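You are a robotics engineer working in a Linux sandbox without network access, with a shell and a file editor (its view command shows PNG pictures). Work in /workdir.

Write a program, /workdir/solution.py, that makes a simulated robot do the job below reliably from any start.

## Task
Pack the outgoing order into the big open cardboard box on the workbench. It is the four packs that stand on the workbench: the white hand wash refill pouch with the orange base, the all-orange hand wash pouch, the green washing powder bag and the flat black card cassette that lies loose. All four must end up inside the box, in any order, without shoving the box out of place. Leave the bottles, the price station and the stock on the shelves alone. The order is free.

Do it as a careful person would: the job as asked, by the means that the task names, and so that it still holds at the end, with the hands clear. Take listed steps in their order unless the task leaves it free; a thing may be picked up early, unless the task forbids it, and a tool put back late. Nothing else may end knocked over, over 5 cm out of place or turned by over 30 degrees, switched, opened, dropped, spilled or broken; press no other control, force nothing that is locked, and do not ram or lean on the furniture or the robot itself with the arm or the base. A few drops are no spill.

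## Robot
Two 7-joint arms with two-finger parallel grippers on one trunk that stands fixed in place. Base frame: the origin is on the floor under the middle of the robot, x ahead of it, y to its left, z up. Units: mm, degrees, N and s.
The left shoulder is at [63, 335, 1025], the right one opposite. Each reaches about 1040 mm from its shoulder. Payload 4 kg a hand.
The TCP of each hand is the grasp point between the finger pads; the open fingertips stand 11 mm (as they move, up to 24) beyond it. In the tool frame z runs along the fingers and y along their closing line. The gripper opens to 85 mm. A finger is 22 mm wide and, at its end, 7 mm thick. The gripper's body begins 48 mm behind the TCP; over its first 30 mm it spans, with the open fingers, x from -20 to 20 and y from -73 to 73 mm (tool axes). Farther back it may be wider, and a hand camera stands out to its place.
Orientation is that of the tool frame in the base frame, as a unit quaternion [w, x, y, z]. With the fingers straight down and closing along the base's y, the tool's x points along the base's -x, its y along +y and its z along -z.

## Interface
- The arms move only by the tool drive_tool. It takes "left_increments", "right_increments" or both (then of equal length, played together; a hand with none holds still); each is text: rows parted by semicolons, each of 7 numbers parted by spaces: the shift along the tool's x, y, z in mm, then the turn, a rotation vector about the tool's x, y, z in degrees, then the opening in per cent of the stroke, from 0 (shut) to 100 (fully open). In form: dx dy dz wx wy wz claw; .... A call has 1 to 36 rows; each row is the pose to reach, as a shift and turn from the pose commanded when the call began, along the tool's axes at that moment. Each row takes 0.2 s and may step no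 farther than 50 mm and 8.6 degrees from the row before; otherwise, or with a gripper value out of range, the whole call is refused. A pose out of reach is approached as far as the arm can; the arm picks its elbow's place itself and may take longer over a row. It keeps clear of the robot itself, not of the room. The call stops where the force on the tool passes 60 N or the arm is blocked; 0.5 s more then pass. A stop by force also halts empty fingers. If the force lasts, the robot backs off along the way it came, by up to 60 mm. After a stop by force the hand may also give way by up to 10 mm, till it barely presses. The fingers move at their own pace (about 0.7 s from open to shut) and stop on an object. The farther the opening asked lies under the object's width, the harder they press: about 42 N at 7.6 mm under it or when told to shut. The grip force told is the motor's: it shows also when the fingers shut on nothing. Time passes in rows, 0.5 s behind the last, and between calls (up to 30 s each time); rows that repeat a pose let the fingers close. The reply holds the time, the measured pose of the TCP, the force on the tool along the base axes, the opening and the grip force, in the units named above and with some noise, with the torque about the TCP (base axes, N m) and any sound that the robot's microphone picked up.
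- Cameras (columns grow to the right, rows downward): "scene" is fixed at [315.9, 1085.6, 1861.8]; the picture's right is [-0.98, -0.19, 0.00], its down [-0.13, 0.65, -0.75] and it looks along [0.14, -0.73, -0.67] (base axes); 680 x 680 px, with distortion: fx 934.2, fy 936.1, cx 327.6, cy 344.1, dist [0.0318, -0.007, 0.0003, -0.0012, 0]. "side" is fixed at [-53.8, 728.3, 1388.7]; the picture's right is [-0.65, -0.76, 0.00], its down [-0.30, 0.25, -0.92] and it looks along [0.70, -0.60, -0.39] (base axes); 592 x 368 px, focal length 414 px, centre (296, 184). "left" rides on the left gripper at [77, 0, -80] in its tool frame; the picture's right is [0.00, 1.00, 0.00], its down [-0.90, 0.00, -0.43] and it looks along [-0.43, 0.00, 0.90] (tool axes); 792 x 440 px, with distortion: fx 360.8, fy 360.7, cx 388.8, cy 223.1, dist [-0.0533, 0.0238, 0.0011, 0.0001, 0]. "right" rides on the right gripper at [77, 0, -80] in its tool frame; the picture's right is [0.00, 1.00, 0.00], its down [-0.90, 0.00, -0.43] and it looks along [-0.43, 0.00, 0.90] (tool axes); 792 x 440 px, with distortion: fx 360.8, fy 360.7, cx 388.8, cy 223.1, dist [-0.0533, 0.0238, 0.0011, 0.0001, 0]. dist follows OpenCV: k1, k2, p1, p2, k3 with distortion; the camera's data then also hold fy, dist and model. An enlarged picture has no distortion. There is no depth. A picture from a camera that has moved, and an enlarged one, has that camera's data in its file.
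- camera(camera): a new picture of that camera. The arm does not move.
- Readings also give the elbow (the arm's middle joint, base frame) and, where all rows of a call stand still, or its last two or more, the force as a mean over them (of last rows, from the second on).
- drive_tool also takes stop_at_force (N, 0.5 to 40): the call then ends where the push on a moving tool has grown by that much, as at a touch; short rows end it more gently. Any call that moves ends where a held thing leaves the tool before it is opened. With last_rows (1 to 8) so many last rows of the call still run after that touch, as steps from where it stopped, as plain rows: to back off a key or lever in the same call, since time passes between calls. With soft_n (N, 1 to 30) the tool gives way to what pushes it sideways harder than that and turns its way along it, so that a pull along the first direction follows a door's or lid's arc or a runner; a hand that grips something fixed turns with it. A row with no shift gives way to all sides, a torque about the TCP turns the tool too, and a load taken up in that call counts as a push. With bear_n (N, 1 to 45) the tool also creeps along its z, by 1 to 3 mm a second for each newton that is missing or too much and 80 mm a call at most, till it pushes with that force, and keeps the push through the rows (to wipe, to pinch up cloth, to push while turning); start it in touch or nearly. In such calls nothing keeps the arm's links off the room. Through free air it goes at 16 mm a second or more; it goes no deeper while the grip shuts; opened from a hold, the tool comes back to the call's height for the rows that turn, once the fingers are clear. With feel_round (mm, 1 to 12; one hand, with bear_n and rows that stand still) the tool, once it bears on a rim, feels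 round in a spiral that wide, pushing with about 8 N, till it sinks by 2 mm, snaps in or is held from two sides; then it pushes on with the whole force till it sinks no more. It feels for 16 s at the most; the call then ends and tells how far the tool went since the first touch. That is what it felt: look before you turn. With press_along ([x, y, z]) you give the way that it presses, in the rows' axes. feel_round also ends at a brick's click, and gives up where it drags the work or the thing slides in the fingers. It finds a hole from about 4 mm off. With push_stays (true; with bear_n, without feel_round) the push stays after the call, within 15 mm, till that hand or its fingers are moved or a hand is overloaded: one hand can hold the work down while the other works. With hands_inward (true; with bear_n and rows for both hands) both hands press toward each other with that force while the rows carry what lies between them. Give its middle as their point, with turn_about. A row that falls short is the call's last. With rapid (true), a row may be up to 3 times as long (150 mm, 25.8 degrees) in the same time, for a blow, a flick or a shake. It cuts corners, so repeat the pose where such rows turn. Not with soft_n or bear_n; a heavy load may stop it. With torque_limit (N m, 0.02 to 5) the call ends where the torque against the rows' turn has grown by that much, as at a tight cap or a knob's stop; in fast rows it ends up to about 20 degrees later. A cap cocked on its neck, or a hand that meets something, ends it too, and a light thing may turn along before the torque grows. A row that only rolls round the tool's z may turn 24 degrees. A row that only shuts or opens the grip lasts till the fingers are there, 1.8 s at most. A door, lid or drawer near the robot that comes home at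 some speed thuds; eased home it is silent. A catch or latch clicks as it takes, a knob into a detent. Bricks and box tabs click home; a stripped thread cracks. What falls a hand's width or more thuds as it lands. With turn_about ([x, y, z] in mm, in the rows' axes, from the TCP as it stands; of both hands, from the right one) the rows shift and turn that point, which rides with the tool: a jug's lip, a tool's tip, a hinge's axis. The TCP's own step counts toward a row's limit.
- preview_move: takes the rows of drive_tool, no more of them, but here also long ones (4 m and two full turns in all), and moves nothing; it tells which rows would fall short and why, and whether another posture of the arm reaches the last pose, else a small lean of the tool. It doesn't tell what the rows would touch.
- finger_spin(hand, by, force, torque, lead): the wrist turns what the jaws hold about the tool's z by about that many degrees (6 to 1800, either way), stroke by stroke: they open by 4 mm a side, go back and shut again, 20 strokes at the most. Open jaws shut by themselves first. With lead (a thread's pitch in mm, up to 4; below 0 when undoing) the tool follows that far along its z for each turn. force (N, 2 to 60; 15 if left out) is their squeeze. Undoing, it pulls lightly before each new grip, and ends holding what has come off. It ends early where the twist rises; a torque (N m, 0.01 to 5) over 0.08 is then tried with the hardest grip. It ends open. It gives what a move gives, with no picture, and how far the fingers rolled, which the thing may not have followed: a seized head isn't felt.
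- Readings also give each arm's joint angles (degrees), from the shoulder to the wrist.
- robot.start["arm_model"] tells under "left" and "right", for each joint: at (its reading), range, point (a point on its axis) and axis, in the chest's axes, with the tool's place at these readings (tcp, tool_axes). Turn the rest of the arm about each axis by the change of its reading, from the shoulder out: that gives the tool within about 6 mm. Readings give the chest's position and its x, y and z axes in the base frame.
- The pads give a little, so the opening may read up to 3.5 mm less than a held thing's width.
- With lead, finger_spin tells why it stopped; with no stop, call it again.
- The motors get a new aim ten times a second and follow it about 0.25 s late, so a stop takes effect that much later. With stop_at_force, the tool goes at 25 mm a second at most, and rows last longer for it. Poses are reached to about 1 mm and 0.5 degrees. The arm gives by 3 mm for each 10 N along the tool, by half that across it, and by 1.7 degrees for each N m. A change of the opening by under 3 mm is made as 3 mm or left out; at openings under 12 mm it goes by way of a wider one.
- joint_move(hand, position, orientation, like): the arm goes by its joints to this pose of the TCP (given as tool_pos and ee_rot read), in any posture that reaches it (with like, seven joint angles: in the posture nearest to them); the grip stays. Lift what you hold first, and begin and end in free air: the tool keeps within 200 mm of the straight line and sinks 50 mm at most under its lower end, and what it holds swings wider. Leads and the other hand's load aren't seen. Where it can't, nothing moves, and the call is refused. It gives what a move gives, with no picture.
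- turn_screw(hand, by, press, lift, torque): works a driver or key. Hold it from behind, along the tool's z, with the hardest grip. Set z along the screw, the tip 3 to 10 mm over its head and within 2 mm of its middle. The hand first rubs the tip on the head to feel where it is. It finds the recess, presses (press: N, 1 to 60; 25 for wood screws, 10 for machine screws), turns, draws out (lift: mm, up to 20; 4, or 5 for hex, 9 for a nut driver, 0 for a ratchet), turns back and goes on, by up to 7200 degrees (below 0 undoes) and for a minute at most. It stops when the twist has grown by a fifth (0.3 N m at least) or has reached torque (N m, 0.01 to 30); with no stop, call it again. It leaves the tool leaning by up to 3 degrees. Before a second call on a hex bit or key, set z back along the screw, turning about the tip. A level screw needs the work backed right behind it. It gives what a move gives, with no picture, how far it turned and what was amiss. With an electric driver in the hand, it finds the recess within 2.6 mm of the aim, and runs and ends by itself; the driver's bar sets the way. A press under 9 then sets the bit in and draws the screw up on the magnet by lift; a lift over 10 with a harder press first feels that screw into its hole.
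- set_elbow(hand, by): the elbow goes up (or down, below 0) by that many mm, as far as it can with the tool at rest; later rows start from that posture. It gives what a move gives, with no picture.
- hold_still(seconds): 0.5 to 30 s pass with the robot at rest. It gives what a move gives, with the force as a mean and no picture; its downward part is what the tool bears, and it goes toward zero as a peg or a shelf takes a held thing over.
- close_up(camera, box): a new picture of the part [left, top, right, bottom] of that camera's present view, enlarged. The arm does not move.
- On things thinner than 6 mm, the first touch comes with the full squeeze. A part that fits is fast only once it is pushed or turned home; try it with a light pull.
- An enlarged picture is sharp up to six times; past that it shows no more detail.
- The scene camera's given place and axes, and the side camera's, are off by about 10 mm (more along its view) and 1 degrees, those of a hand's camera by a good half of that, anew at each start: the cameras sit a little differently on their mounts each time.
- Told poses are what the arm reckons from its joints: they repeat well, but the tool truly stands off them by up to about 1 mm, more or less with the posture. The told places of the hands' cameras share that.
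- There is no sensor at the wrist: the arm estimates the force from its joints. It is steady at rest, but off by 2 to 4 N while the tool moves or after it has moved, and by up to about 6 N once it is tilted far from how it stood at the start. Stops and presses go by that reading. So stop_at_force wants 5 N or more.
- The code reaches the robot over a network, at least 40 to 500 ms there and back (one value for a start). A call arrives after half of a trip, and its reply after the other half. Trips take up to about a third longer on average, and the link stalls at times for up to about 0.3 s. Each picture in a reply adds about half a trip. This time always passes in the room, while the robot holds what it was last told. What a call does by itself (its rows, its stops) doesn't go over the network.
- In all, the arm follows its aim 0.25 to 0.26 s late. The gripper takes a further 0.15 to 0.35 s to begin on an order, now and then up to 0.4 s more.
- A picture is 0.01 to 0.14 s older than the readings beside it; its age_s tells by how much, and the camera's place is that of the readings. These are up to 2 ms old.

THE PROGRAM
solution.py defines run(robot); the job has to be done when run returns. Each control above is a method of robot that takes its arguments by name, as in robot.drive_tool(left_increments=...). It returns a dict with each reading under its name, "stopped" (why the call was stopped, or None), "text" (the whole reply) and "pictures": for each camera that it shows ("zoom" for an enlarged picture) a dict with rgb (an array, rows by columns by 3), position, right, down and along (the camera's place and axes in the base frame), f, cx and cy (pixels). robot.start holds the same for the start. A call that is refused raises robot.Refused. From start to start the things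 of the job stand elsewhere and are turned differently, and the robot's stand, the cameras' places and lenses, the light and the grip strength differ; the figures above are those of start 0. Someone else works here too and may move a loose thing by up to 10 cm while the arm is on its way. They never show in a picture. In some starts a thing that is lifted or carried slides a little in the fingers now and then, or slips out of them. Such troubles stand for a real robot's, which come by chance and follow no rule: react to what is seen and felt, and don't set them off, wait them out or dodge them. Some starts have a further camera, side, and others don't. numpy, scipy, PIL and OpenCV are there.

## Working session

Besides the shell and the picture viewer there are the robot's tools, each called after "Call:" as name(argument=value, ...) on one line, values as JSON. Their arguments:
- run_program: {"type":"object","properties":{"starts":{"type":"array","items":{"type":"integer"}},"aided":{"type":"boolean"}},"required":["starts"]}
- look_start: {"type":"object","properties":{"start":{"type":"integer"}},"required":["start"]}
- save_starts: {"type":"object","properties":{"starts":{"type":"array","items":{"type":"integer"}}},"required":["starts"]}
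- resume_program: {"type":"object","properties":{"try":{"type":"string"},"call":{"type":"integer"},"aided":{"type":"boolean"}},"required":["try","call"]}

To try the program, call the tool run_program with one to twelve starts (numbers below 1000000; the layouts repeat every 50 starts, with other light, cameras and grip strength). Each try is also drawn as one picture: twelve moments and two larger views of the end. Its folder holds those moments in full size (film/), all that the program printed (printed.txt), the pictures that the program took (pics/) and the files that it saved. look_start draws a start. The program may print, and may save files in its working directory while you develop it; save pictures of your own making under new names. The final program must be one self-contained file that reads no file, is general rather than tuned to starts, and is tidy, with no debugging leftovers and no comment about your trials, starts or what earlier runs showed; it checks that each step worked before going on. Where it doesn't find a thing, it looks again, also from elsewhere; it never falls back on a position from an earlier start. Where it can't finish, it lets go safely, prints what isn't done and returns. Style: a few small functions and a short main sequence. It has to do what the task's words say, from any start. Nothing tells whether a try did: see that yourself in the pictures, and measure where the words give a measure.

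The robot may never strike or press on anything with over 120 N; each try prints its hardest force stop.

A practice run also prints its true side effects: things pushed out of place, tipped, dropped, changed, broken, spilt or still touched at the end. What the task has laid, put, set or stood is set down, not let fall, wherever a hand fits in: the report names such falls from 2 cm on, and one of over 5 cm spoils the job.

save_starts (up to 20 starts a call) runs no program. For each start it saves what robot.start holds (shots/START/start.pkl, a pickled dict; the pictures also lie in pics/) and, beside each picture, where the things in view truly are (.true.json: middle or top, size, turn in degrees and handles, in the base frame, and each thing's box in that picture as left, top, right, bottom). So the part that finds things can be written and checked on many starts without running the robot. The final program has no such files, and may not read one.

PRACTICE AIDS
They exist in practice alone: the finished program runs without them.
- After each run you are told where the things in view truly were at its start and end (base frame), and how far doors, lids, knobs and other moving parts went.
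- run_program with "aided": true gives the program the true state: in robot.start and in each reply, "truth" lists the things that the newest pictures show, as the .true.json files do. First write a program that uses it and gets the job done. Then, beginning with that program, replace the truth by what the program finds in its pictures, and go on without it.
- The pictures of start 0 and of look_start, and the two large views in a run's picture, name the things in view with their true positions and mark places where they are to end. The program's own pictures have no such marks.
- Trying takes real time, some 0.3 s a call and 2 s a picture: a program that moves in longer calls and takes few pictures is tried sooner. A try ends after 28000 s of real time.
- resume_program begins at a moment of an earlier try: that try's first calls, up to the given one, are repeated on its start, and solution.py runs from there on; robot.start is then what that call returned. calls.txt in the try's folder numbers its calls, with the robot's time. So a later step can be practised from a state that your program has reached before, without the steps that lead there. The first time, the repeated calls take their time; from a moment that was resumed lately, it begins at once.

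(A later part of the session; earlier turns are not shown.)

```bash
cd /workdir/dev; ls; cat build.sh; wc -l p_*.py; cat p_geom.py
```

```text
bak
bak2
bak3
bak4
bak5
bak6
build.sh
common.py
cy.py
cy2.py
devhooks.py
devlog.py
e1.py
e2.py
e3.py
e4.py
e5.py
e6.py
e7.py
e8.py
hold.py
judge.py
ld.py
lib0.py
mont.py
old_arm.py
old_geom.py
old_plan.py
out
p_arm.py
p_geom.py
p_geom_old.py
p_main.py
p_plan.py
p_plan_old.py
p_see.py
px.sh
rv.py
s3.py
s4.py
s_lee.py
sall.py
sepsum.py
sh.sh
sheet.py
sink.py
skew.py
sm.py
summ.sh
t_all.py
t_cal.py
t_col.py
t_col2.py
t_cross.py
t_dbg.py
t_gr.py
t_hang.py
t_hov.py
t_ik.py
t_in.py
t_j.py
t_lee.py
t_marg.py
t_near.py
t_or.py
t_ord.py
t_plan.py
t_plan2.py
t_plan3.py
t_prof.py
t_rev.py
t_rim.py
t_see.py
t_sep.py
t_sep2.py
t_sep3.py
t_sep4.py
t_slip.py
t_snag.py
t_top.py
t_w.py
t_wall.py
t_wall2.py
uv.py
v1.py
v2.py
v3.py
vm.py
wob.py
x1.py
x10.py
x11.py
x12.py
x13.py
x14.py
x15.py
x16.py
x17.py
x18.py
x19.py
x2.py
x3.py
x4.py
x5.py
x6.py
x7.py
x8.py
x9.py
xlib.py
xs.sh
cd /workdir/dev; cat p_geom.py p_see.py p_plan.py p_arm.py p_main.py $1 > ../solution.py; python -c "import ast;ast.parse(open('/workdir/solution.py').read())"; wc -l ../solution.py
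   95 p_arm.py
  235 p_geom.py
  204 p_geom_old.py
  239 p_main.py
  163 p_plan.py
  143 p_plan_old.py
  197 p_see.py
 1276 total
"""Packs the four packs on the workbench into the open box.

The hand cameras find the box and the packs by matching their outlines and colours. A planner gives each pack a
grasp and a place on the floor of the box. Each pack is looked at again, taken, set down by touch and looked for
in the box.

Units are mm, degrees and N. A thing's pose is (x, y, yaw). A tool pose is (x, y, z, azimuth, tilt, lean): with tilt
and lean 0 the fingers point down and close across the azimuth.
"""
from dataclasses import dataclass, replace
from functools import cached_property, partial

import cv2
import numpy as np
from scipy.optimize import least_squares
from scipy.spatial.transform import Rotation

BENCH, FLOOR, RIM, CLEAR = 760.0, 765.0, 1000.0, 1085.0  # heights: bench top, box floor, box rim, free travel
BENCH_MIDDLE, BENCH_SPAN = np.array([665, 0, 0]), np.array([335, 720, 96])
SURVEY = np.array([(500, 300, 1270, -80, 20, 28), (560, 170, 1340, -20, 45, 0), (690, 360, 1270, 0, 38, 0),
                   (500, 450, 1320, 10, 38, 0)])  # the left hand's outlooks over the bench; the last is its home
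SEEN, SEEN_INSIDE = .3, .42  # the least match that counts, on the bench and in the box
COLOURS = ("white", "green", "orange", "vivid", "black", "card")

SIDE = {"left": 1, "right": -1}
UPPER_ARM, FOREARM, WRIST = 420.8, 314.4, 309.5
CAMERA_PLACE, CAMERA_AIM = np.array([77, 0, -80]), np.array([-.34, 0, .94])
DEPTH = 47  # how far under its top seam a pouch is pinched
SPREAD = np.array([50, 16, 15, 30, 40, 10, 45, 35, 25, 15, 15, 12, 35, 15])  # search width for each figure of a plan
EASE = np.array([300, 1e9, 150, 100, 120, 60, 1e9, 1e9, 250, 150, 150, 100, 250, 60])  # how freely each may grow

UP = np.array([0, 0, 1.0, 0, 0, 0])
FLIP = Rotation.from_euler("x", 180, degrees=True)
RANDOM = np.random.default_rng(0)


@dataclass(eq=False)
class Thing:
    name: str
    size: tuple
    kg: float
    sure: float  # the match that two close views must reach
    leeway: float = 0  # room kept on either side of its base, which hangs askew and tips if a wall crowds it
    pose: np.ndarray = None
    plan: np.ndarray = None
    packed: bool = False
    seen: bool = False
    doubted: bool = False

    @property
    def soft(self):
        return self.size[2] > 100

    @property
    def gap(self):
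        return 55 if self.soft else 85

    @property
    def hand(self):
        return "left" if self.pose[1] > 0 else "right"


class Stuck(Exception):
    """The job cannot safely go on."""


# ---------------------------------------------------------------- geometry

def wrap(turn, period=360):
    return (turn + period / 2) % period - period / 2


def angle(sine, cosine):
    return np.degrees(np.arctan2(sine, cosine))


def heading(turn):
    return np.stack([np.cos(np.radians(turn)), np.sin(np.radians(turn))], -1)


def turned(points, turn):
    c, s = np.cos(np.radians(turn)), np.sin(np.radians(turn))
    x, y = points[..., 0], points[..., 1]
    return c * x - s * y, s * x + c * y


def placed(points, poses):
    x, y = turned(points, poses[..., 2:])
    return np.stack(np.broadcast_arrays(x + poses[..., :1], y + poses[..., 1:2], points[..., 2]), -1)


def inside(points, box, margin=0):
    u, v = turned(points[..., :2] - box.pose[:2], -box.pose[2])
    return (abs(u) < box.size[0] / 2 + margin) & (abs(v) < box.size[1] / 2 + margin)


def dot(a, b):
    return np.einsum("...i,...i", a, b)


def length(v):
    return np.sqrt(dot(v, v) + 1e-9)


def unit(v):
    return v / length(v)[..., None]


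def ramp(value, none, full):
    return np.clip((value - none) / (full - none), 0, 1)


def between(corners, steps):
    """Evenly spaced points on each leg of a chain, without its first corner."""
    share = np.linspace(0, 1, steps + 1)[1:, None]
    legs = corners[..., :-1, None, :] * (1 - share) + corners[..., 1:, None, :] * share
    return legs.reshape(*corners.shape[:-2], -1, corners.shape[-1])


def attitude(poses):
    return Rotation.from_euler("ZXY", poses[..., [3, 5, 4]] * [1, 1, -1], degrees=True) * FLIP


def tool_axes(poses):
    (ca, ct, cl), (sa, st, sl) = (np.moveaxis(f(np.radians(poses[..., 3:])), -1, 0) for f in (np.cos, np.sin))
    x = np.stack([ca * ct + sa * sl * st, sa * ct - ca * sl * st, cl * st], -1)
    y = np.stack([sa * cl, -ca * cl, -sl], -1)
    return np.stack([x, y, np.cross(x, y)], -2)


# ---------------------------------------------------------------- bodies

def shoulder(hand):
    return np.array([63, 334.5 * SIDE[hand], 1025])


def bearing(hand, point):
    d = point[..., :2] - shoulder(hand)[:2]
    return angle(d[..., 1], d[..., 0])


def posture(hand, poses):
    """The joint angles with the elbow up, and where elbow and wrist then are, from the shoulder."""
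    axes = tool_axes(poses)
    x, z = axes[..., 0, :], axes[..., 2, :]
    wrist = poses[..., :3] - WRIST * z - shoulder(hand)
    span, out = length(wrist), unit(wrist)
    across = unit(np.cross([0, 0, 1], out))
    along = np.minimum((UPPER_ARM ** 2 - FOREARM ** 2 + span ** 2) / (2 * span), UPPER_ARM)[..., None]
    elbow = out * along + np.cross(out, across) * np.sqrt(UPPER_ARM ** 2 - along ** 2)
    fore = unit(wrist - elbow)
    joints = [-SIDE[hand] * angle(out[..., 1], out[..., 0]),
              angle(dot(elbow, np.cross(across, [0, 0, 1])), elbow[..., 2]),
              0 * span,
              angle(length(np.cross(elbow, fore)), dot(elbow, fore)),
              SIDE[hand] * angle(dot(z, across), dot(z, np.cross(across, fore))),
              angle(length(np.cross(fore, z)), dot(fore, z)),
              SIDE[hand] * angle(dot(np.cross(fore, x), z), dot(fore, x))]
    return np.array(joints), elbow, wrist


def hand_spheres(gap):
    """Spheres (x, y, z, radius) round the gripper and its camera, in tool axes."""
    tip = 24 - 13 * (gap / 85) ** 3
    half = [(7, gap / 2 + 4, tip - 4, 5), (-7, gap / 2 + 4, tip - 4, 5), (0, gap / 2 + 3, tip - 24, 11),
            (0, gap / 2 + 14, tip - 52, 17), (0, 29 + .32 * gap, tip - 71, 18), (0, 44 + .14 * gap, tip - 90, 20),
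            (58, 27, -158, 28)]
    body = [(0, 0, -70, 22), (0, 0, -130, 45), (0, 0, -185, 40), (0, 0, -235, 40), (0, 0, -295, 48),
            (-43, 0, -102, 24), (81, 0, -102, 26)]
    return np.array(half + [(x, -y, z, r) for x, y, z, r in half] + body)


def arm_body(hand, poses, gap, kg=0):
    """Spheres round hand and forearm, and how much is to spare in reach, joint range and shoulder load."""
    (_, pitch, _, _, twist, bend, roll), elbow, wrist = posture(hand, poses)
    lever = 1.98 * elbow + 1.94 * wrist + (1.05 + kg) * (poses[..., :3] - shoulder(hand))
    spare = np.min([731 - length(wrist), length(wrist) - 300, 2 * (pitch + 5), 2 * (115 - bend), 2 * (bend - 8),
                    125 - abs(twist), 160 - abs(roll), 10 * (33.7 - 9.81e-3 * length(lever[..., :2]))], 0)
    spheres = hand_spheres(gap)
    forearm = (shoulder(hand) + wrist)[..., None, :] - unit(wrist - elbow)[..., None, :] * [[70], [150]]
    centres = np.concatenate([poses[..., None, :3] + spheres[:, :3] @ tool_axes(poses), forearm], -2)
    return centres, np.append(spheres[:, 3], [45, 45]), spare


def pack_spheres(pack):
    """Spheres (x, y, z, radius) that fill a pack as it stands on the bench."""
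    w, t, h = pack.size
    if not pack.soft:
        return np.array([(x * (w / 2 - 12), y * (t / 2 - 12), BENCH + h / 2, h / 2)
                         for x in (-1, 0, 1) for y in (-1, 1)])
    return np.array([(x * (w / 2 - 48), y * pack.leeway, BENCH + z, t / 2)
                     for x in (-1, 1) for y, z in ((-1, t / 2), (1, t / 2), (0, 85))]
                    + [(x * (w / 2 - 12), 0, BENCH + 12, 12) for x in (-1, 1)]
                    + [(x * (w / 2 - 10), 0, BENCH + h - z, 12) for x in (-1, 1) for z in (10, 65, 130)])


def sway(pack, poses):
    """Where a pouch hangs, from the tool point: its top bends round the fingertips as the hand leans."""
    return heading(poses[..., 3] + 90) * poses[..., 5:] * .57 * pack.soft


def pack_body(pack, grasps, poses):
    """The spheres of a held pack. A pouch follows most of the hand's tilt and none of its lean."""
    spheres = pack_spheres(pack)
    follow = [1, 1, 1, 1, .8, 0] if pack.soft else 1
    start, end = (p[..., :3] + np.insert(sway(pack, p), 2, 0, -1) for p in (grasps, poses))
    held = (placed(spheres, pack.pose) - start[..., None, :]) @ tool_axes(grasps * follow).swapaxes(-1, -2)
    return end[..., None, :] + held @ tool_axes(poses * follow), spheres[:, 3]


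def blocks(thing):
    """A thing as an obstacle: upright blocks (half length, half width, top, wall thickness)."""
    w, t, h = thing.size
    if thing.name == "box":
        return [(w / 2 + 8, t / 2 + 8, RIM, 8), (w / 2 + 21, t / 2 + 21, RIM - 70, 21)]
    if thing.soft:
        return [(w / 2 - 22, t / 2 - 11 + thing.leeway * thing.packed, BENCH + .6 * h, 999),
                (w / 2 - 8, 3, FLOOR + h, 999)]
    return [(w / 2 + 6, t / 2 + 6, FLOOR + h, 999)]


def past_corner(a, b):
    return np.sqrt(np.maximum(a, 0) ** 2 + np.maximum(b, 0) ** 2) + np.minimum(np.maximum(a, b), 0)


def clearance(centres, radii, things):
    """The least distance from a set of spheres to the things."""
    centres = np.float32(centres)
    least = np.full_like(centres[..., 2], 999)
    for thing in things:
        u, v = np.abs(turned(centres[..., :2] - np.float32(thing.pose[:2]), -np.float32(thing.pose[2])))
        for half_x, half_y, top, wall in blocks(thing):
            beside = past_corner(u - half_x, v - half_y)
            least = np.minimum(least, past_corner(np.maximum(beside, -beside - wall), centres[..., 2] - top))
    return (least - radii).min(-1)
```

```bash
cd /workdir/dev; cat p_main.py
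```

```text
# ---------------------------------------------------------------- the job

class Job:
    def __init__(self, robot):
        self.arms = {hand: Arm(robot, hand) for hand in SIDE}
        self.box = Thing("box", (362, 271, 240), 0, .5)
        self.packs = [Thing("cassette", (114, 74, 30), .2, 1), Thing("green", (160, 78, 220), 1.05, .68),
                      Thing("orange", (135, 74, 225), .75, .68), Thing("white", (125, 72, 225), .75, .55)]
        self.busy, self.blocked, self.refuted = None, [], []

    def known(self, but=None):
        return [thing for thing in (self.box, *self.packs) if thing.pose is not None and thing is not but]

    def way(self, pack):
        return transfer(pack, self.box, pack.plan[None])[0]

    def use(self, hand):
        """Sends the other arm home, so that only one is over the bench."""
        if self.busy and self.busy.hand != hand:
            self.busy.travel(SURVEY[-1] * self.busy.mirror)
        self.busy = self.arms.get(hand)
        return self.busy

    def tour(self, stray):
        """Views of the whole bench, from the outlooks or from places beside them."""
        views = []
        for hand in sorted(SIDE, key=lambda hand: self.arms[hand] is not self.busy):
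            arm = self.use(hand)
            for pose in SURVEY:
                arm.travel(pose * arm.mirror + stray * RANDOM.uniform(-1, 1, 6) * [40, 50, 20, 20, 6, 12])
                views.append(arm.look())
        return views

    def look_round(self, arm, target, aside, above):
        """Two views of a point, from above and from either side."""
        views = []
        for side in (1, -1):
            arm.travel(viewpoint(arm.hand, target, target + np.r_[side * aside, above], self.known()))
            views.append(arm.look())
        return views

    def find(self, views):
        """Places the box and the packs that are not where they were; the surest match claims its spot first."""
        pose, score = locate(self.box, views, self.box, [], BENCH_MIDDLE, BENCH_SPAN * [1, .5, 1])
        if score > self.box.sure:
            self.box.pose = pose
        for pack in self.known(self.box):
            if not pack.packed and locate(pack, views, self.box, [], pack.pose, (12, 12, 12))[1] < SEEN:
                pack.pose = None
        missing, fits = [pack for pack in self.packs if pack.pose is None], {}
        while missing and self.box.pose is not None:
            for pack in missing:
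                if pack not in fits or any(length(fits[pack][0][:2] - p.pose[:2]) < 110 for p in self.known(self.box)):
                    fits[pack] = locate(pack, views, self.box, self.known() + self.refuted, BENCH_MIDDLE, BENCH_SPAN)
            pack = max(missing, key=lambda pack: fits[pack][1])
            pack.seen = fits[pack][1] > SEEN
            pack.pose = fits[pack][0] if pack.seen else None
            missing.remove(pack)
        self.refuted = []

    def survey(self, pictures):
        views = [View(pictures[hand], arm.camera) for hand, arm in self.arms.items()] + self.tour(False)
        calibrate(views, [arm.camera for arm in self.arms.values()])
        self.find(views)

    def spot(self, thing, views, span=(120, 120, 96)):
        """Finds a thing near where it was thought to be; tells how far off that was."""
        others = [] if thing is self.box else self.known(thing)
        pose, score = locate(thing, views, self.box, others, thing.pose, span)
        if score < thing.sure * (len(views) + 1) / 3:
            return np.inf
        shift = np.r_[pose[:2] - thing.pose[:2], wrap(pose[2] - thing.pose[2], 180)]
        thing.pose = thing.pose + shift
        return length(shift * [1, 1, 2])

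    def inspect(self, arm, pack):
        """Looks at a pack from close by, then from farther off; tells how far it is from where it was thought."""
        top = np.r_[pack.pose[:2], BENCH + pack.size[2] - 30]
        for aside, above in ((110, 240), (170, 360)) if pack.soft else ((50, 450), (120, 450)):
            shift = self.spot(pack, self.look_round(arm, top, aside * heading(pack.pose[2] + 90), above))
            if shift < np.inf:
                return shift
        self.refuted.append(replace(pack))
        pack.pose, pack.seen = None, False
        return np.inf

    def still_there(self, arm, pack):
        """A last look between the fingers. It steers them onto the cassette; a pouch, seen edge-on, is doubted once."""
        if pack.soft:
            _, score = locate(pack, [arm.look()], self.box, [], pack.pose, (7, 7, 7))
            pack.doubted = score < 2 / 3 * pack.sure and not pack.doubted
            return not pack.doubted
        for height in (85, 26):
            arm.move(self.way(pack)[1] + height * UP, step=12, stop_at_force=10)
            if self.spot(pack, [arm.look()], (24, 24, 24)) > 12:
                return False
        return arm.move(self.way(pack)[1] + 24 * UP)

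    def take(self, arm, pack):
        """Grips a pack, unless it has been moved since it was planned or something meets the fingers."""
        if self.inspect(arm, pack) > 20:
            return False
        hover, _, _, high = self.way(pack)[:4]
        arm.travel(aloft(high))
        arm.gap = pack.gap
        if not (arm.move(high, hover, step=6, stop_at_force=12) and self.still_there(arm, pack)):
            return False
        grasp = self.way(pack)[1]
        arm.move(grasp, step=6, stop_at_force=9)
        if arm.pose[2] > grasp[2] + 4:
            return False
        arm.grip(0)
        return arm.holds(pack)

    def lower(self, arm, pack, near, floor):
        """Goes down until something bears the pack; tells the load that the hand felt while it hung.

        A pouch creeps in the fingers, so it goes briskly where all that stands below has been seen."""
        hanging, brisk = arm.load(), pack.soft and all(other.seen for other in self.packs)
        if arm.move(near, step=20) if brisk else arm.settle(near, 9):
            hanging = max(hanging - 1.5, (hanging + arm.load()) / 2)
            arm.settle(floor - 8 * UP, max(6, 7.5 * pack.kg))
        return hanging

    def strip(self, arm, pack, here, attempt):
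        """Frees a pad from clinging film: rocks the open hand, pushes past the film and pinches it anew."""
        rocks = arm.pose + RANDOM.uniform(-1, 1, (30, 6)) * [0, 0, 0, 10, 15, 0]
        centres, radii, spare = arm_body(arm.hand, rocks, pack.gap)
        rocks = rocks[(spare > 0) & (clearance(centres, radii, self.known(pack)) > 5)]
        arm.move(*rocks[:attempt % 4], here, step=8, stop_at_force=20)
        arm.move(here - 16 * UP, step=6, stop_at_force=15)
        arm.move(here, step=6)
        arm.grip(0 if attempt % 2 else 75)
        arm.grip(pack.gap)

    def let_go(self, arm, pack, hanging, way_out):
        """Opens and draws the fingers off, feeling step by step that the pack stays behind."""
        here = arm.pose
        way = np.array([here] + [pose for pose in way_out if pose[2] > here[2]])
        steps = np.array([np.interp(here[2] + np.arange(15, 90, 15), way[:, 2], part) for part in way.T]).T
        arm.grip(pack.gap)
        for attempt in range(20):
            if not pack.soft or not any(arm.drags(step, hanging - 3 + attempt / 5) for step in steps):
                arm.move(*way[way[:, 2] > arm.pose[2] + 1])
                return
            self.strip(arm, pack, here, attempt)
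        raise Stuck(f"the {pack.name} pack clings to a finger")

    def carry(self, arm, pack):
        """Sets the pack down in the box, or back on the bench if the way is blocked; one that slips out is lost."""
        hover, grasp, lifted, high, over, near, down, floor = self.way(pack)
        risen = arm.move(lifted, high, step=28)
        if risen and arm.holds(pack) and arm.move(over, step=28) and arm.holds(pack):
            hanging = self.lower(arm, pack, near, floor)
            if arm.pose[2] < down[2] + (62 if pack.soft else 25):
                self.let_go(arm, pack, hanging, (near, over))
                pack.pose, pack.packed = as_packed(pack, self.box).pose, True
                return
            if arm.holds(pack):
                self.blocked.append(replace(as_packed(pack, self.box), size=(70, 60, 200)))
                arm.move(over, step=28)
        if risen and arm.holds(pack):
            arm.move(high, step=28)
        pack.seen = False
        if arm.holds(pack):
            self.let_go(arm, pack, self.lower(arm, pack, lifted, grasp), (hover, high))
        else:
            pack.pose = None

    def find_inside(self, pack, views):
        """Finds a pack in the box. A weaker match will do where it is expected."""
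        others = [thing for thing in self.known(pack) if thing.packed or thing is self.box]
        pose, score = locate(replace(pack, packed=True), views, self.box, others, self.box.pose, (200, 200, 96))
        expected = pack.packed and length(pose[:2] - pack.pose[:2]) < 45
        pack.seen = score > (SEEN if expected else SEEN_INSIDE)
        if pack.seen:
            pack.pose, pack.packed = pose, True
        elif pack.packed and not inside(pack.pose, self.box):
            pack.packed = False

    def review(self, arm, last):
        """Looks into the box, to learn where it stands now and where the packs stand in it; again if one is hidden."""
        wanted = [pack for pack in self.packs if pack.packed or pack is last]
        for aside in np.array([(0, 70 * SIDE[arm.hand]), (70, 0)]):
            views = self.look_round(arm, np.r_[self.box.pose[:2], RIM - 60], aside, 420)
            self.spot(self.box, views)
            for pack in wanted:
                self.find_inside(pack, views)
            wanted = [pack for pack in wanted if not pack.seen]
            if not wanted:
                return

    def pack_next(self, todo):
        """Plans the packs that are left and deals with the first; tells whether it was gripped."""
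        order = schedule(todo, [pack for pack in self.packs if pack.packed] + self.blocked, self.box)
        self.packs = order + [pack for pack in self.packs if pack not in todo]
        pack, arm = order[0], self.use(order[0].hand)
        taken = self.take(arm, pack)
        if taken:
            self.carry(arm, pack)
        arm.grip(pack.gap)
        arm.rise()
        arm.grip(85)
        if pack.packed or taken and pack.pose is None and inside(arm.pose, self.box, 100):
            self.review(arm, pack)
        return taken

    def work(self):
        """Packs what is known and searches anew for what is not, until all is in the box or nothing helps."""
        searches = 0
        for _ in range(24):
            if len(self.known()) < 5 and searches < 4:
                searches += 1
                self.find(self.tour(True))
            todo = [pack for pack in self.known(self.box) if not pack.packed]
            if todo and self.pack_next(todo):
                searches = 0
            elif not todo and (len(self.known()) == 5 or searches == 4):
                return

    def report(self):
        for pack in self.packs:
            if not pack.packed:
                print(f"Not done: the {pack.name} pack is not in the box.")
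            elif not pack.seen:
                print(f"The {pack.name} pack was set down in the box, but could not be made out there.")


def run(robot):
    job = Job(robot)
    try:
        job.survey(robot.start["pictures"])
        job.work()
        job.use(None)
    except Stuck as reason:
        print("Stopped:", reason)
    job.report()
```

```bash
cd /workdir/dev; cat p_plan.py p_arm.py
```

```text
# ---------------------------------------------------------------- planning

def minimise(cost, guess, spread, rounds=12, count=120):
    """A random search that narrows round its best samples."""
    mean, spread = np.array(guess, float), np.array(spread, float)
    best, least = mean, np.inf
    for _ in range(rounds):
        samples = np.vstack([best, mean + spread * RANDOM.standard_normal((count, len(mean)))])
        costs = cost(samples)
        elite = samples[np.argsort(costs)[:count // 8]]
        best, least = elite[0], costs.min()
        mean, spread = elite.mean(0), .35 * spread + .7 * elite.std(0)
    return best, least


def short(value, wish, need):
    """A cost: 0 for a value that is as wished, 1 for one that just does, and steeply more below that."""
    return (np.clip(wish - value, 0, wish - need) / (wish - need)) ** 2 + np.maximum(need - value, 0)


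def at_level(pack, grasps, poses, level):
    """The poses moved up or down until the held pack's underside is at a level."""
    centres, radii = pack_body(pack, grasps, poses)
    return poses + UP * (level - (centres[..., 2] - radii).min(-1))[:, None]


def eased(pack, poses, back, incline):
    """The poses drawn back toward the shoulder and inclined outward, which saves reach."""
    out, none = bearing(pack.hand, poses), 0 * back
    moved = poses + np.c_[-back[:, None] * heading(out), none, none, incline[:, None] * heading(out - poses[:, 3])]
    moved[:, :2] += sway(pack, poses) - sway(pack, moved)
    return moved


def transfer(pack, box, plans):
    """The tool's way: hover, grasp, lifted, high, over the box, nearly down, as low as the hand fits, the floor."""
    face, tilt, lean, along, back, incline, u, v, turn, pitch, lean_in, drop, back_in, incline_in = plans.T
    out = bearing(pack.hand, pack.pose)
    azimuth, tilt = out + face + wrap(pack.pose[2] - out - face, 180), np.clip(tilt, -15, 45)
    cos, sin = heading(tilt).T
    depth = np.minimum(DEPTH, 52 * cos - 20 * abs(sin)) if pack.soft else 6 + 0 * cos
    at = pack.pose[:2] + heading(azimuth) * np.clip(along, -42, 42)[:, None] * (not pack.soft)
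    grasp = np.c_[at, BENCH + pack.size[2] - depth, azimuth, tilt, lean * heading(out - azimuth)[:, 1] * pack.soft]
    spot = box.pose[:2] + np.c_[turned(np.c_[u, v], box.pose[2])]
    down = np.c_[spot, 0 * u, bearing(pack.hand, spot) + turn, tilt + pitch, lean_in * heading(-turn)[:, 1] * pack.soft]
    for pose in (grasp, down):
        pose[:, :2] -= sway(pack, pose)
    floor = at_level(pack, grasp, down, FLOOR)
    down = floor + np.maximum(drop, 0)[:, None] * UP
    high = at_level(pack, grasp, eased(pack, grasp, back, incline), RIM + 30)
    over = at_level(pack, grasp, eased(pack, down, back_in, incline_in), RIM + 30)
    lifted = eased(pack, grasp, back, 0 * back) + 40 * UP
    return np.stack([grasp + 85 * UP, grasp, lifted, high, over, down + 40 * UP, down, floor], 1)


def trouble(pack, box, others, reserved, plans):
    """What each plan costs: too little reach or room, a poor grip, a pouch held askew, a gap under the pack."""
    way, things = transfer(pack, box, plans), [box, *others]
    poses = np.concatenate([way[:, :3], between(way[:, 2:4], 3), way[:, 3:5].mean(1, keepdims=True),
                            way[:, 4:5], between(way[:, 4:6], 3), way[:, 6:7]], 1)
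    centres, radii, spare = arm_body(pack.hand, poses, pack.gap, pack.kg * (np.arange(12) > 1)[:, None])
    body, sizes = pack_body(pack, way[:, 1:2], np.concatenate([poses[:, 1:-1], way[:, 7:]], 1))
    room, middle = clearance(body, sizes, things), body[:, -1].mean(1)
    taking = room[:, :5].min(1) + np.maximum(15 - room[:, 0], 0)
    putting = np.minimum(room[:, 6:].min(1), clearance(body[:, -1], sizes, reserved))
    outside = np.abs(turned(middle[:, :2] - box.pose[:2], -box.pose[2])).T - np.array(box.size[:2]) / 2 + 45
    fall = middle[:, 2] - pack_spheres(pack)[:, 2].mean() - (FLOOR - BENCH) + way[:, 6, 2] - way[:, 7, 2]
    shallow = way[:, 1, 2] + DEPTH - BENCH - pack.size[2]
    swing = abs(poses[..., 4] - poses[:, :1, 4]).max(1)
    hanging = (pack.kg * shallow / 9) ** 2 + short(-swing, 0, -15) + ((way[:, [1, 6], 5] / [35, 11]) ** 2).sum(1)
    awkward = short(-abs(poses[..., 5]).max(1), -25, -45) + ((plans[:, 1] - 15) / 45) ** 2
    return (short(spare.min(1), 15, 0) + 4 * np.maximum(-spare.min(1), 0)
            + short(clearance(centres, radii, things).min(1), 28, 8) + short(taking, 25, 8) + short(putting, 28, 10)
            + 5 * np.maximum(outside.max(1), 0) + short(-fall, 0, -42) + fall / 20
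            + hanging * pack.soft + awkward + ((plans / EASE) ** 2).sum(1))


def as_packed(pack, box):
    """The pack as it will stand at the end of its plan."""
    way = transfer(pack, box, pack.plan[None])[0]
    return replace(pack, pose=np.r_[pack_body(pack, way[1], way[6])[0].mean(0)[:2], way[6, 3]], packed=True)


def plan_one(pack, box, others, corner):
    """Plans one pack's way toward a corner of the box; tells its cost."""
    def cost(plans):
        return trouble(pack, box, others, [], plans) - plans[:, 6:8] @ corner / 150

    turns = wrap(box.pose[2] - bearing(pack.hand, box.pose) + np.array([0, 90]), 180)
    guesses = [[0, 20, 5, 0, 20, 5, *corner * [80, 50], turn, 0, 0, 0, 10, 10] for turn in turns]
    if not pack.soft:
        guesses.append([0, -10, 0, 42, 0, 0, 0, 0, 0, 65, 0, 0, 10, 5])
    rough, _ = min((minimise(cost, guess, SPREAD, 9) for guess in guesses), key=lambda found: found[1])
    pack.plan, _ = minimise(cost, rough, SPREAD / 4)
    return trouble(pack, box, others, [], pack.plan[None])[0]


def draft(todo, packed, box, shuffle):
    """Gives each pack a corner of the box, and an order in which none is in another's way.

    The heavy bag stands least firmly, so it goes in last where it can."""
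    corners = np.array([(1, 1), (1, -1), (-1, 1), (-1, -1)])
    x, y = turned(corners * box.size[:2], box.pose[2])
    corners = corners[RANDOM.permutation(4) if shuffle else np.lexsort([-x, y < np.median(y)])]
    for pack in packed[:4 - len(todo)]:
        corners = np.delete(corners, np.argmax(corners @ turned(pack.pose[:2] - box.pose[:2], -box.pose[2])), 0)
    todo = sorted(todo, key=lambda pack: (pack.soft, pack.hand, -pack.pose[0]))
    corner, order = dict(zip(todo, corners)), []
    todo.sort(key=lambda pack: pack.kg)
    while todo:
        for pack in todo + todo[:1]:
            others = packed + [as_packed(p, box) for p in order] + [p for p in todo if p is not pack]
            if plan_one(pack, box, others, corner[pack]) < 10:
                break
        todo.remove(pack)
        order.append(pack)
    return order


def polish(order, packed, box):
    """Improves each plan in turn, leaving room for those that follow; tells the worst cost."""
    costs = []
    for k, pack in enumerate(order):
        spots = [as_packed(p, box) for p in order]
        others = packed + spots[:k] + order[k + 1:]
        pack.plan, cost = minimise(partial(trouble, pack, box, others, spots[k + 1:]), pack.plan, SPREAD / 4)
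        costs.append(cost)
    return max(costs)


def schedule(todo, packed, box):
    """The packs in the order to take them, each with its plan."""
    best, least = todo, np.inf
    for attempt in range(10):
        order = [replace(pack) for pack in todo]
        if attempt or any(pack.plan is None for pack in order):
            order = draft(order, packed, box, attempt > 0)
        worst = polish(order, packed, box)
        if worst > 3:
            worst = polish(order, packed, box)
        if worst < least:
            best, least = order, worst
        if least < 3.5 + .4 * attempt:
            break
    return best


def viewpoint(hand, target, eye, things):
    """A pose that brings the hand's camera close to the eye point, looking at the target."""
    def cost(poses):
        centres, radii, spare = arm_body(hand, poses, 85)
        axes = tool_axes(poses)
        camera = poses[:, :3] + CAMERA_PLACE @ axes
        aim = unit(target - camera) - CAMERA_AIM @ axes
        return (short(spare, 20, 5) + short(clearance(centres, radii, things), 60, 40)
                + np.maximum(CLEAR - poses[:, 2], 0) + (length(camera - eye) / 50) ** 2 + (length(aim) / .15) ** 2
                + ((poses[:, 3] - bearing(hand, poses)) / 40) ** 2 + (poses[:, 5] / 25) ** 2)

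    out = bearing(hand, target)
    guess = [*eye[:2] - 50 * heading(out), eye[2] - 100, out, 30, 0]
    return minimise(cost, guess, [60, 60, 40, 20, 15, 15], 16, 160)[0]


# ---------------------------------------------------------------- moving

def aloft(pose):
    return pose + max(CLEAR - pose[2], 0) * UP


class Arm:
    """One arm. Its moves tell whether they arrived."""

    def __init__(self, robot, hand):
        self.robot, self.hand, self.reply, self.gap = robot, hand, robot.start, 85
        self.camera = Camera()
        self.mirror = np.array([1, SIDE[hand], 1, SIDE[hand], 1, SIDE[hand]])

    def read(self, name):
        return np.array(self.reply[f"{self.hand}_{name}"], float)

    @property
    def pose(self):
        at, turn = self.read("tool_pos"), Rotation.from_quat(np.roll(self.read("ee_rot"), -1)) * FLIP
        azimuth, lean, tilt = turn.as_euler("ZXY", degrees=True)
        rolled = bearing(self.hand, at) - SIDE[self.hand] * self.read("joint angles")[6]
        return np.array([*at, rolled + wrap(azimuth - rolled), -tilt, lean])

    def drive(self, poses, **options):
        for first in range(0, len(poses), 36):
            part, here = poses[first:first + 36], self.pose
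            back = attitude(here).inv()
            rows = np.c_[back.apply(part[:, :3] - here[:3]), (back * attitude(part)).as_rotvec(degrees=True)]
            text = "; ".join(" ".join(f"{v:.2f}" for v in (*row, self.gap / .85)) for row in rows)
            try:
                self.reply = self.robot.drive_tool(**{f"{self.hand}_increments": text}, **options)
            except self.robot.Refused:
                return False
            if self.reply["stopped"] or length(self.pose[:3] - part[-1, :3]) > 12:
                return False
        return True

    def move(self, *corners, step=36.0, **options):
        """Goes straight from corner to corner, with a gentle start and stop."""
        way = np.vstack([self.pose, *corners])
        legs = np.diff(way, axis=0)
        marks = np.r_[0, np.cumsum(np.maximum(length(legs[:, :3]) / step, abs(legs[:, 3:]).sum(1) / 7.5))]
        at = np.linspace(0, marks[-1], int(marks[-1]) + 2)
        at = np.convolve(np.r_[0, 0, at, at[-1], at[-1]], np.ones(3) / 3, "valid")[1:]
        return self.drive(np.stack([np.interp(at, marks, part) for part in way.T], 1), **options)

    def rise(self):
        if self.pose[2] < CLEAR - 10:
            self.move(aloft(self.pose))

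    def travel(self, pose):
        """Goes to a pose in free air by the joints, which also brings the elbow back up."""
        self.rise()
        try:
            self.reply = self.robot.joint_move(hand=self.hand, position=pose[:3].tolist(),
                                               orientation=np.roll(attitude(pose).as_quat(), 1).tolist(),
                                               like=posture(self.hand, pose)[0].tolist())
        except self.robot.Refused:
            self.move(pose)

    def settle(self, pose, force):
        """Goes down to a pose unless something is in the way; a stop that leaves the load as it was is passed."""
        load = self.load()
        for _ in range(6):
            height = self.pose[2]
            if self.move(pose, step=8, stop_at_force=force):
                return True
            if load - self.load() > force - 2 or height - self.pose[2] < 4 or self.read("width") < .6:
                break
        return False

    def drags(self, pose, limit):
        """Moves to a pose and tells whether the hand then bears more than the limit."""
        self.move(pose, step=8)
        if self.reply["stopped"]:
            return True
        self.reply = self.robot.hold_still(seconds=.6)
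        return self.load() > limit

    def grip(self, gap):
        self.gap = gap
        self.drive(self.pose[None])

    def holds(self, pack):
        low, high = (.6, 25) if pack.soft else (pack.size[1] - 6, pack.size[1] + 4)
        return low < self.read("width") < high

    def load(self):
        return -self.read("force")[2]

    def look(self):
        return View(self.robot.camera(camera=self.hand)["pictures"][self.hand], self.camera)
```

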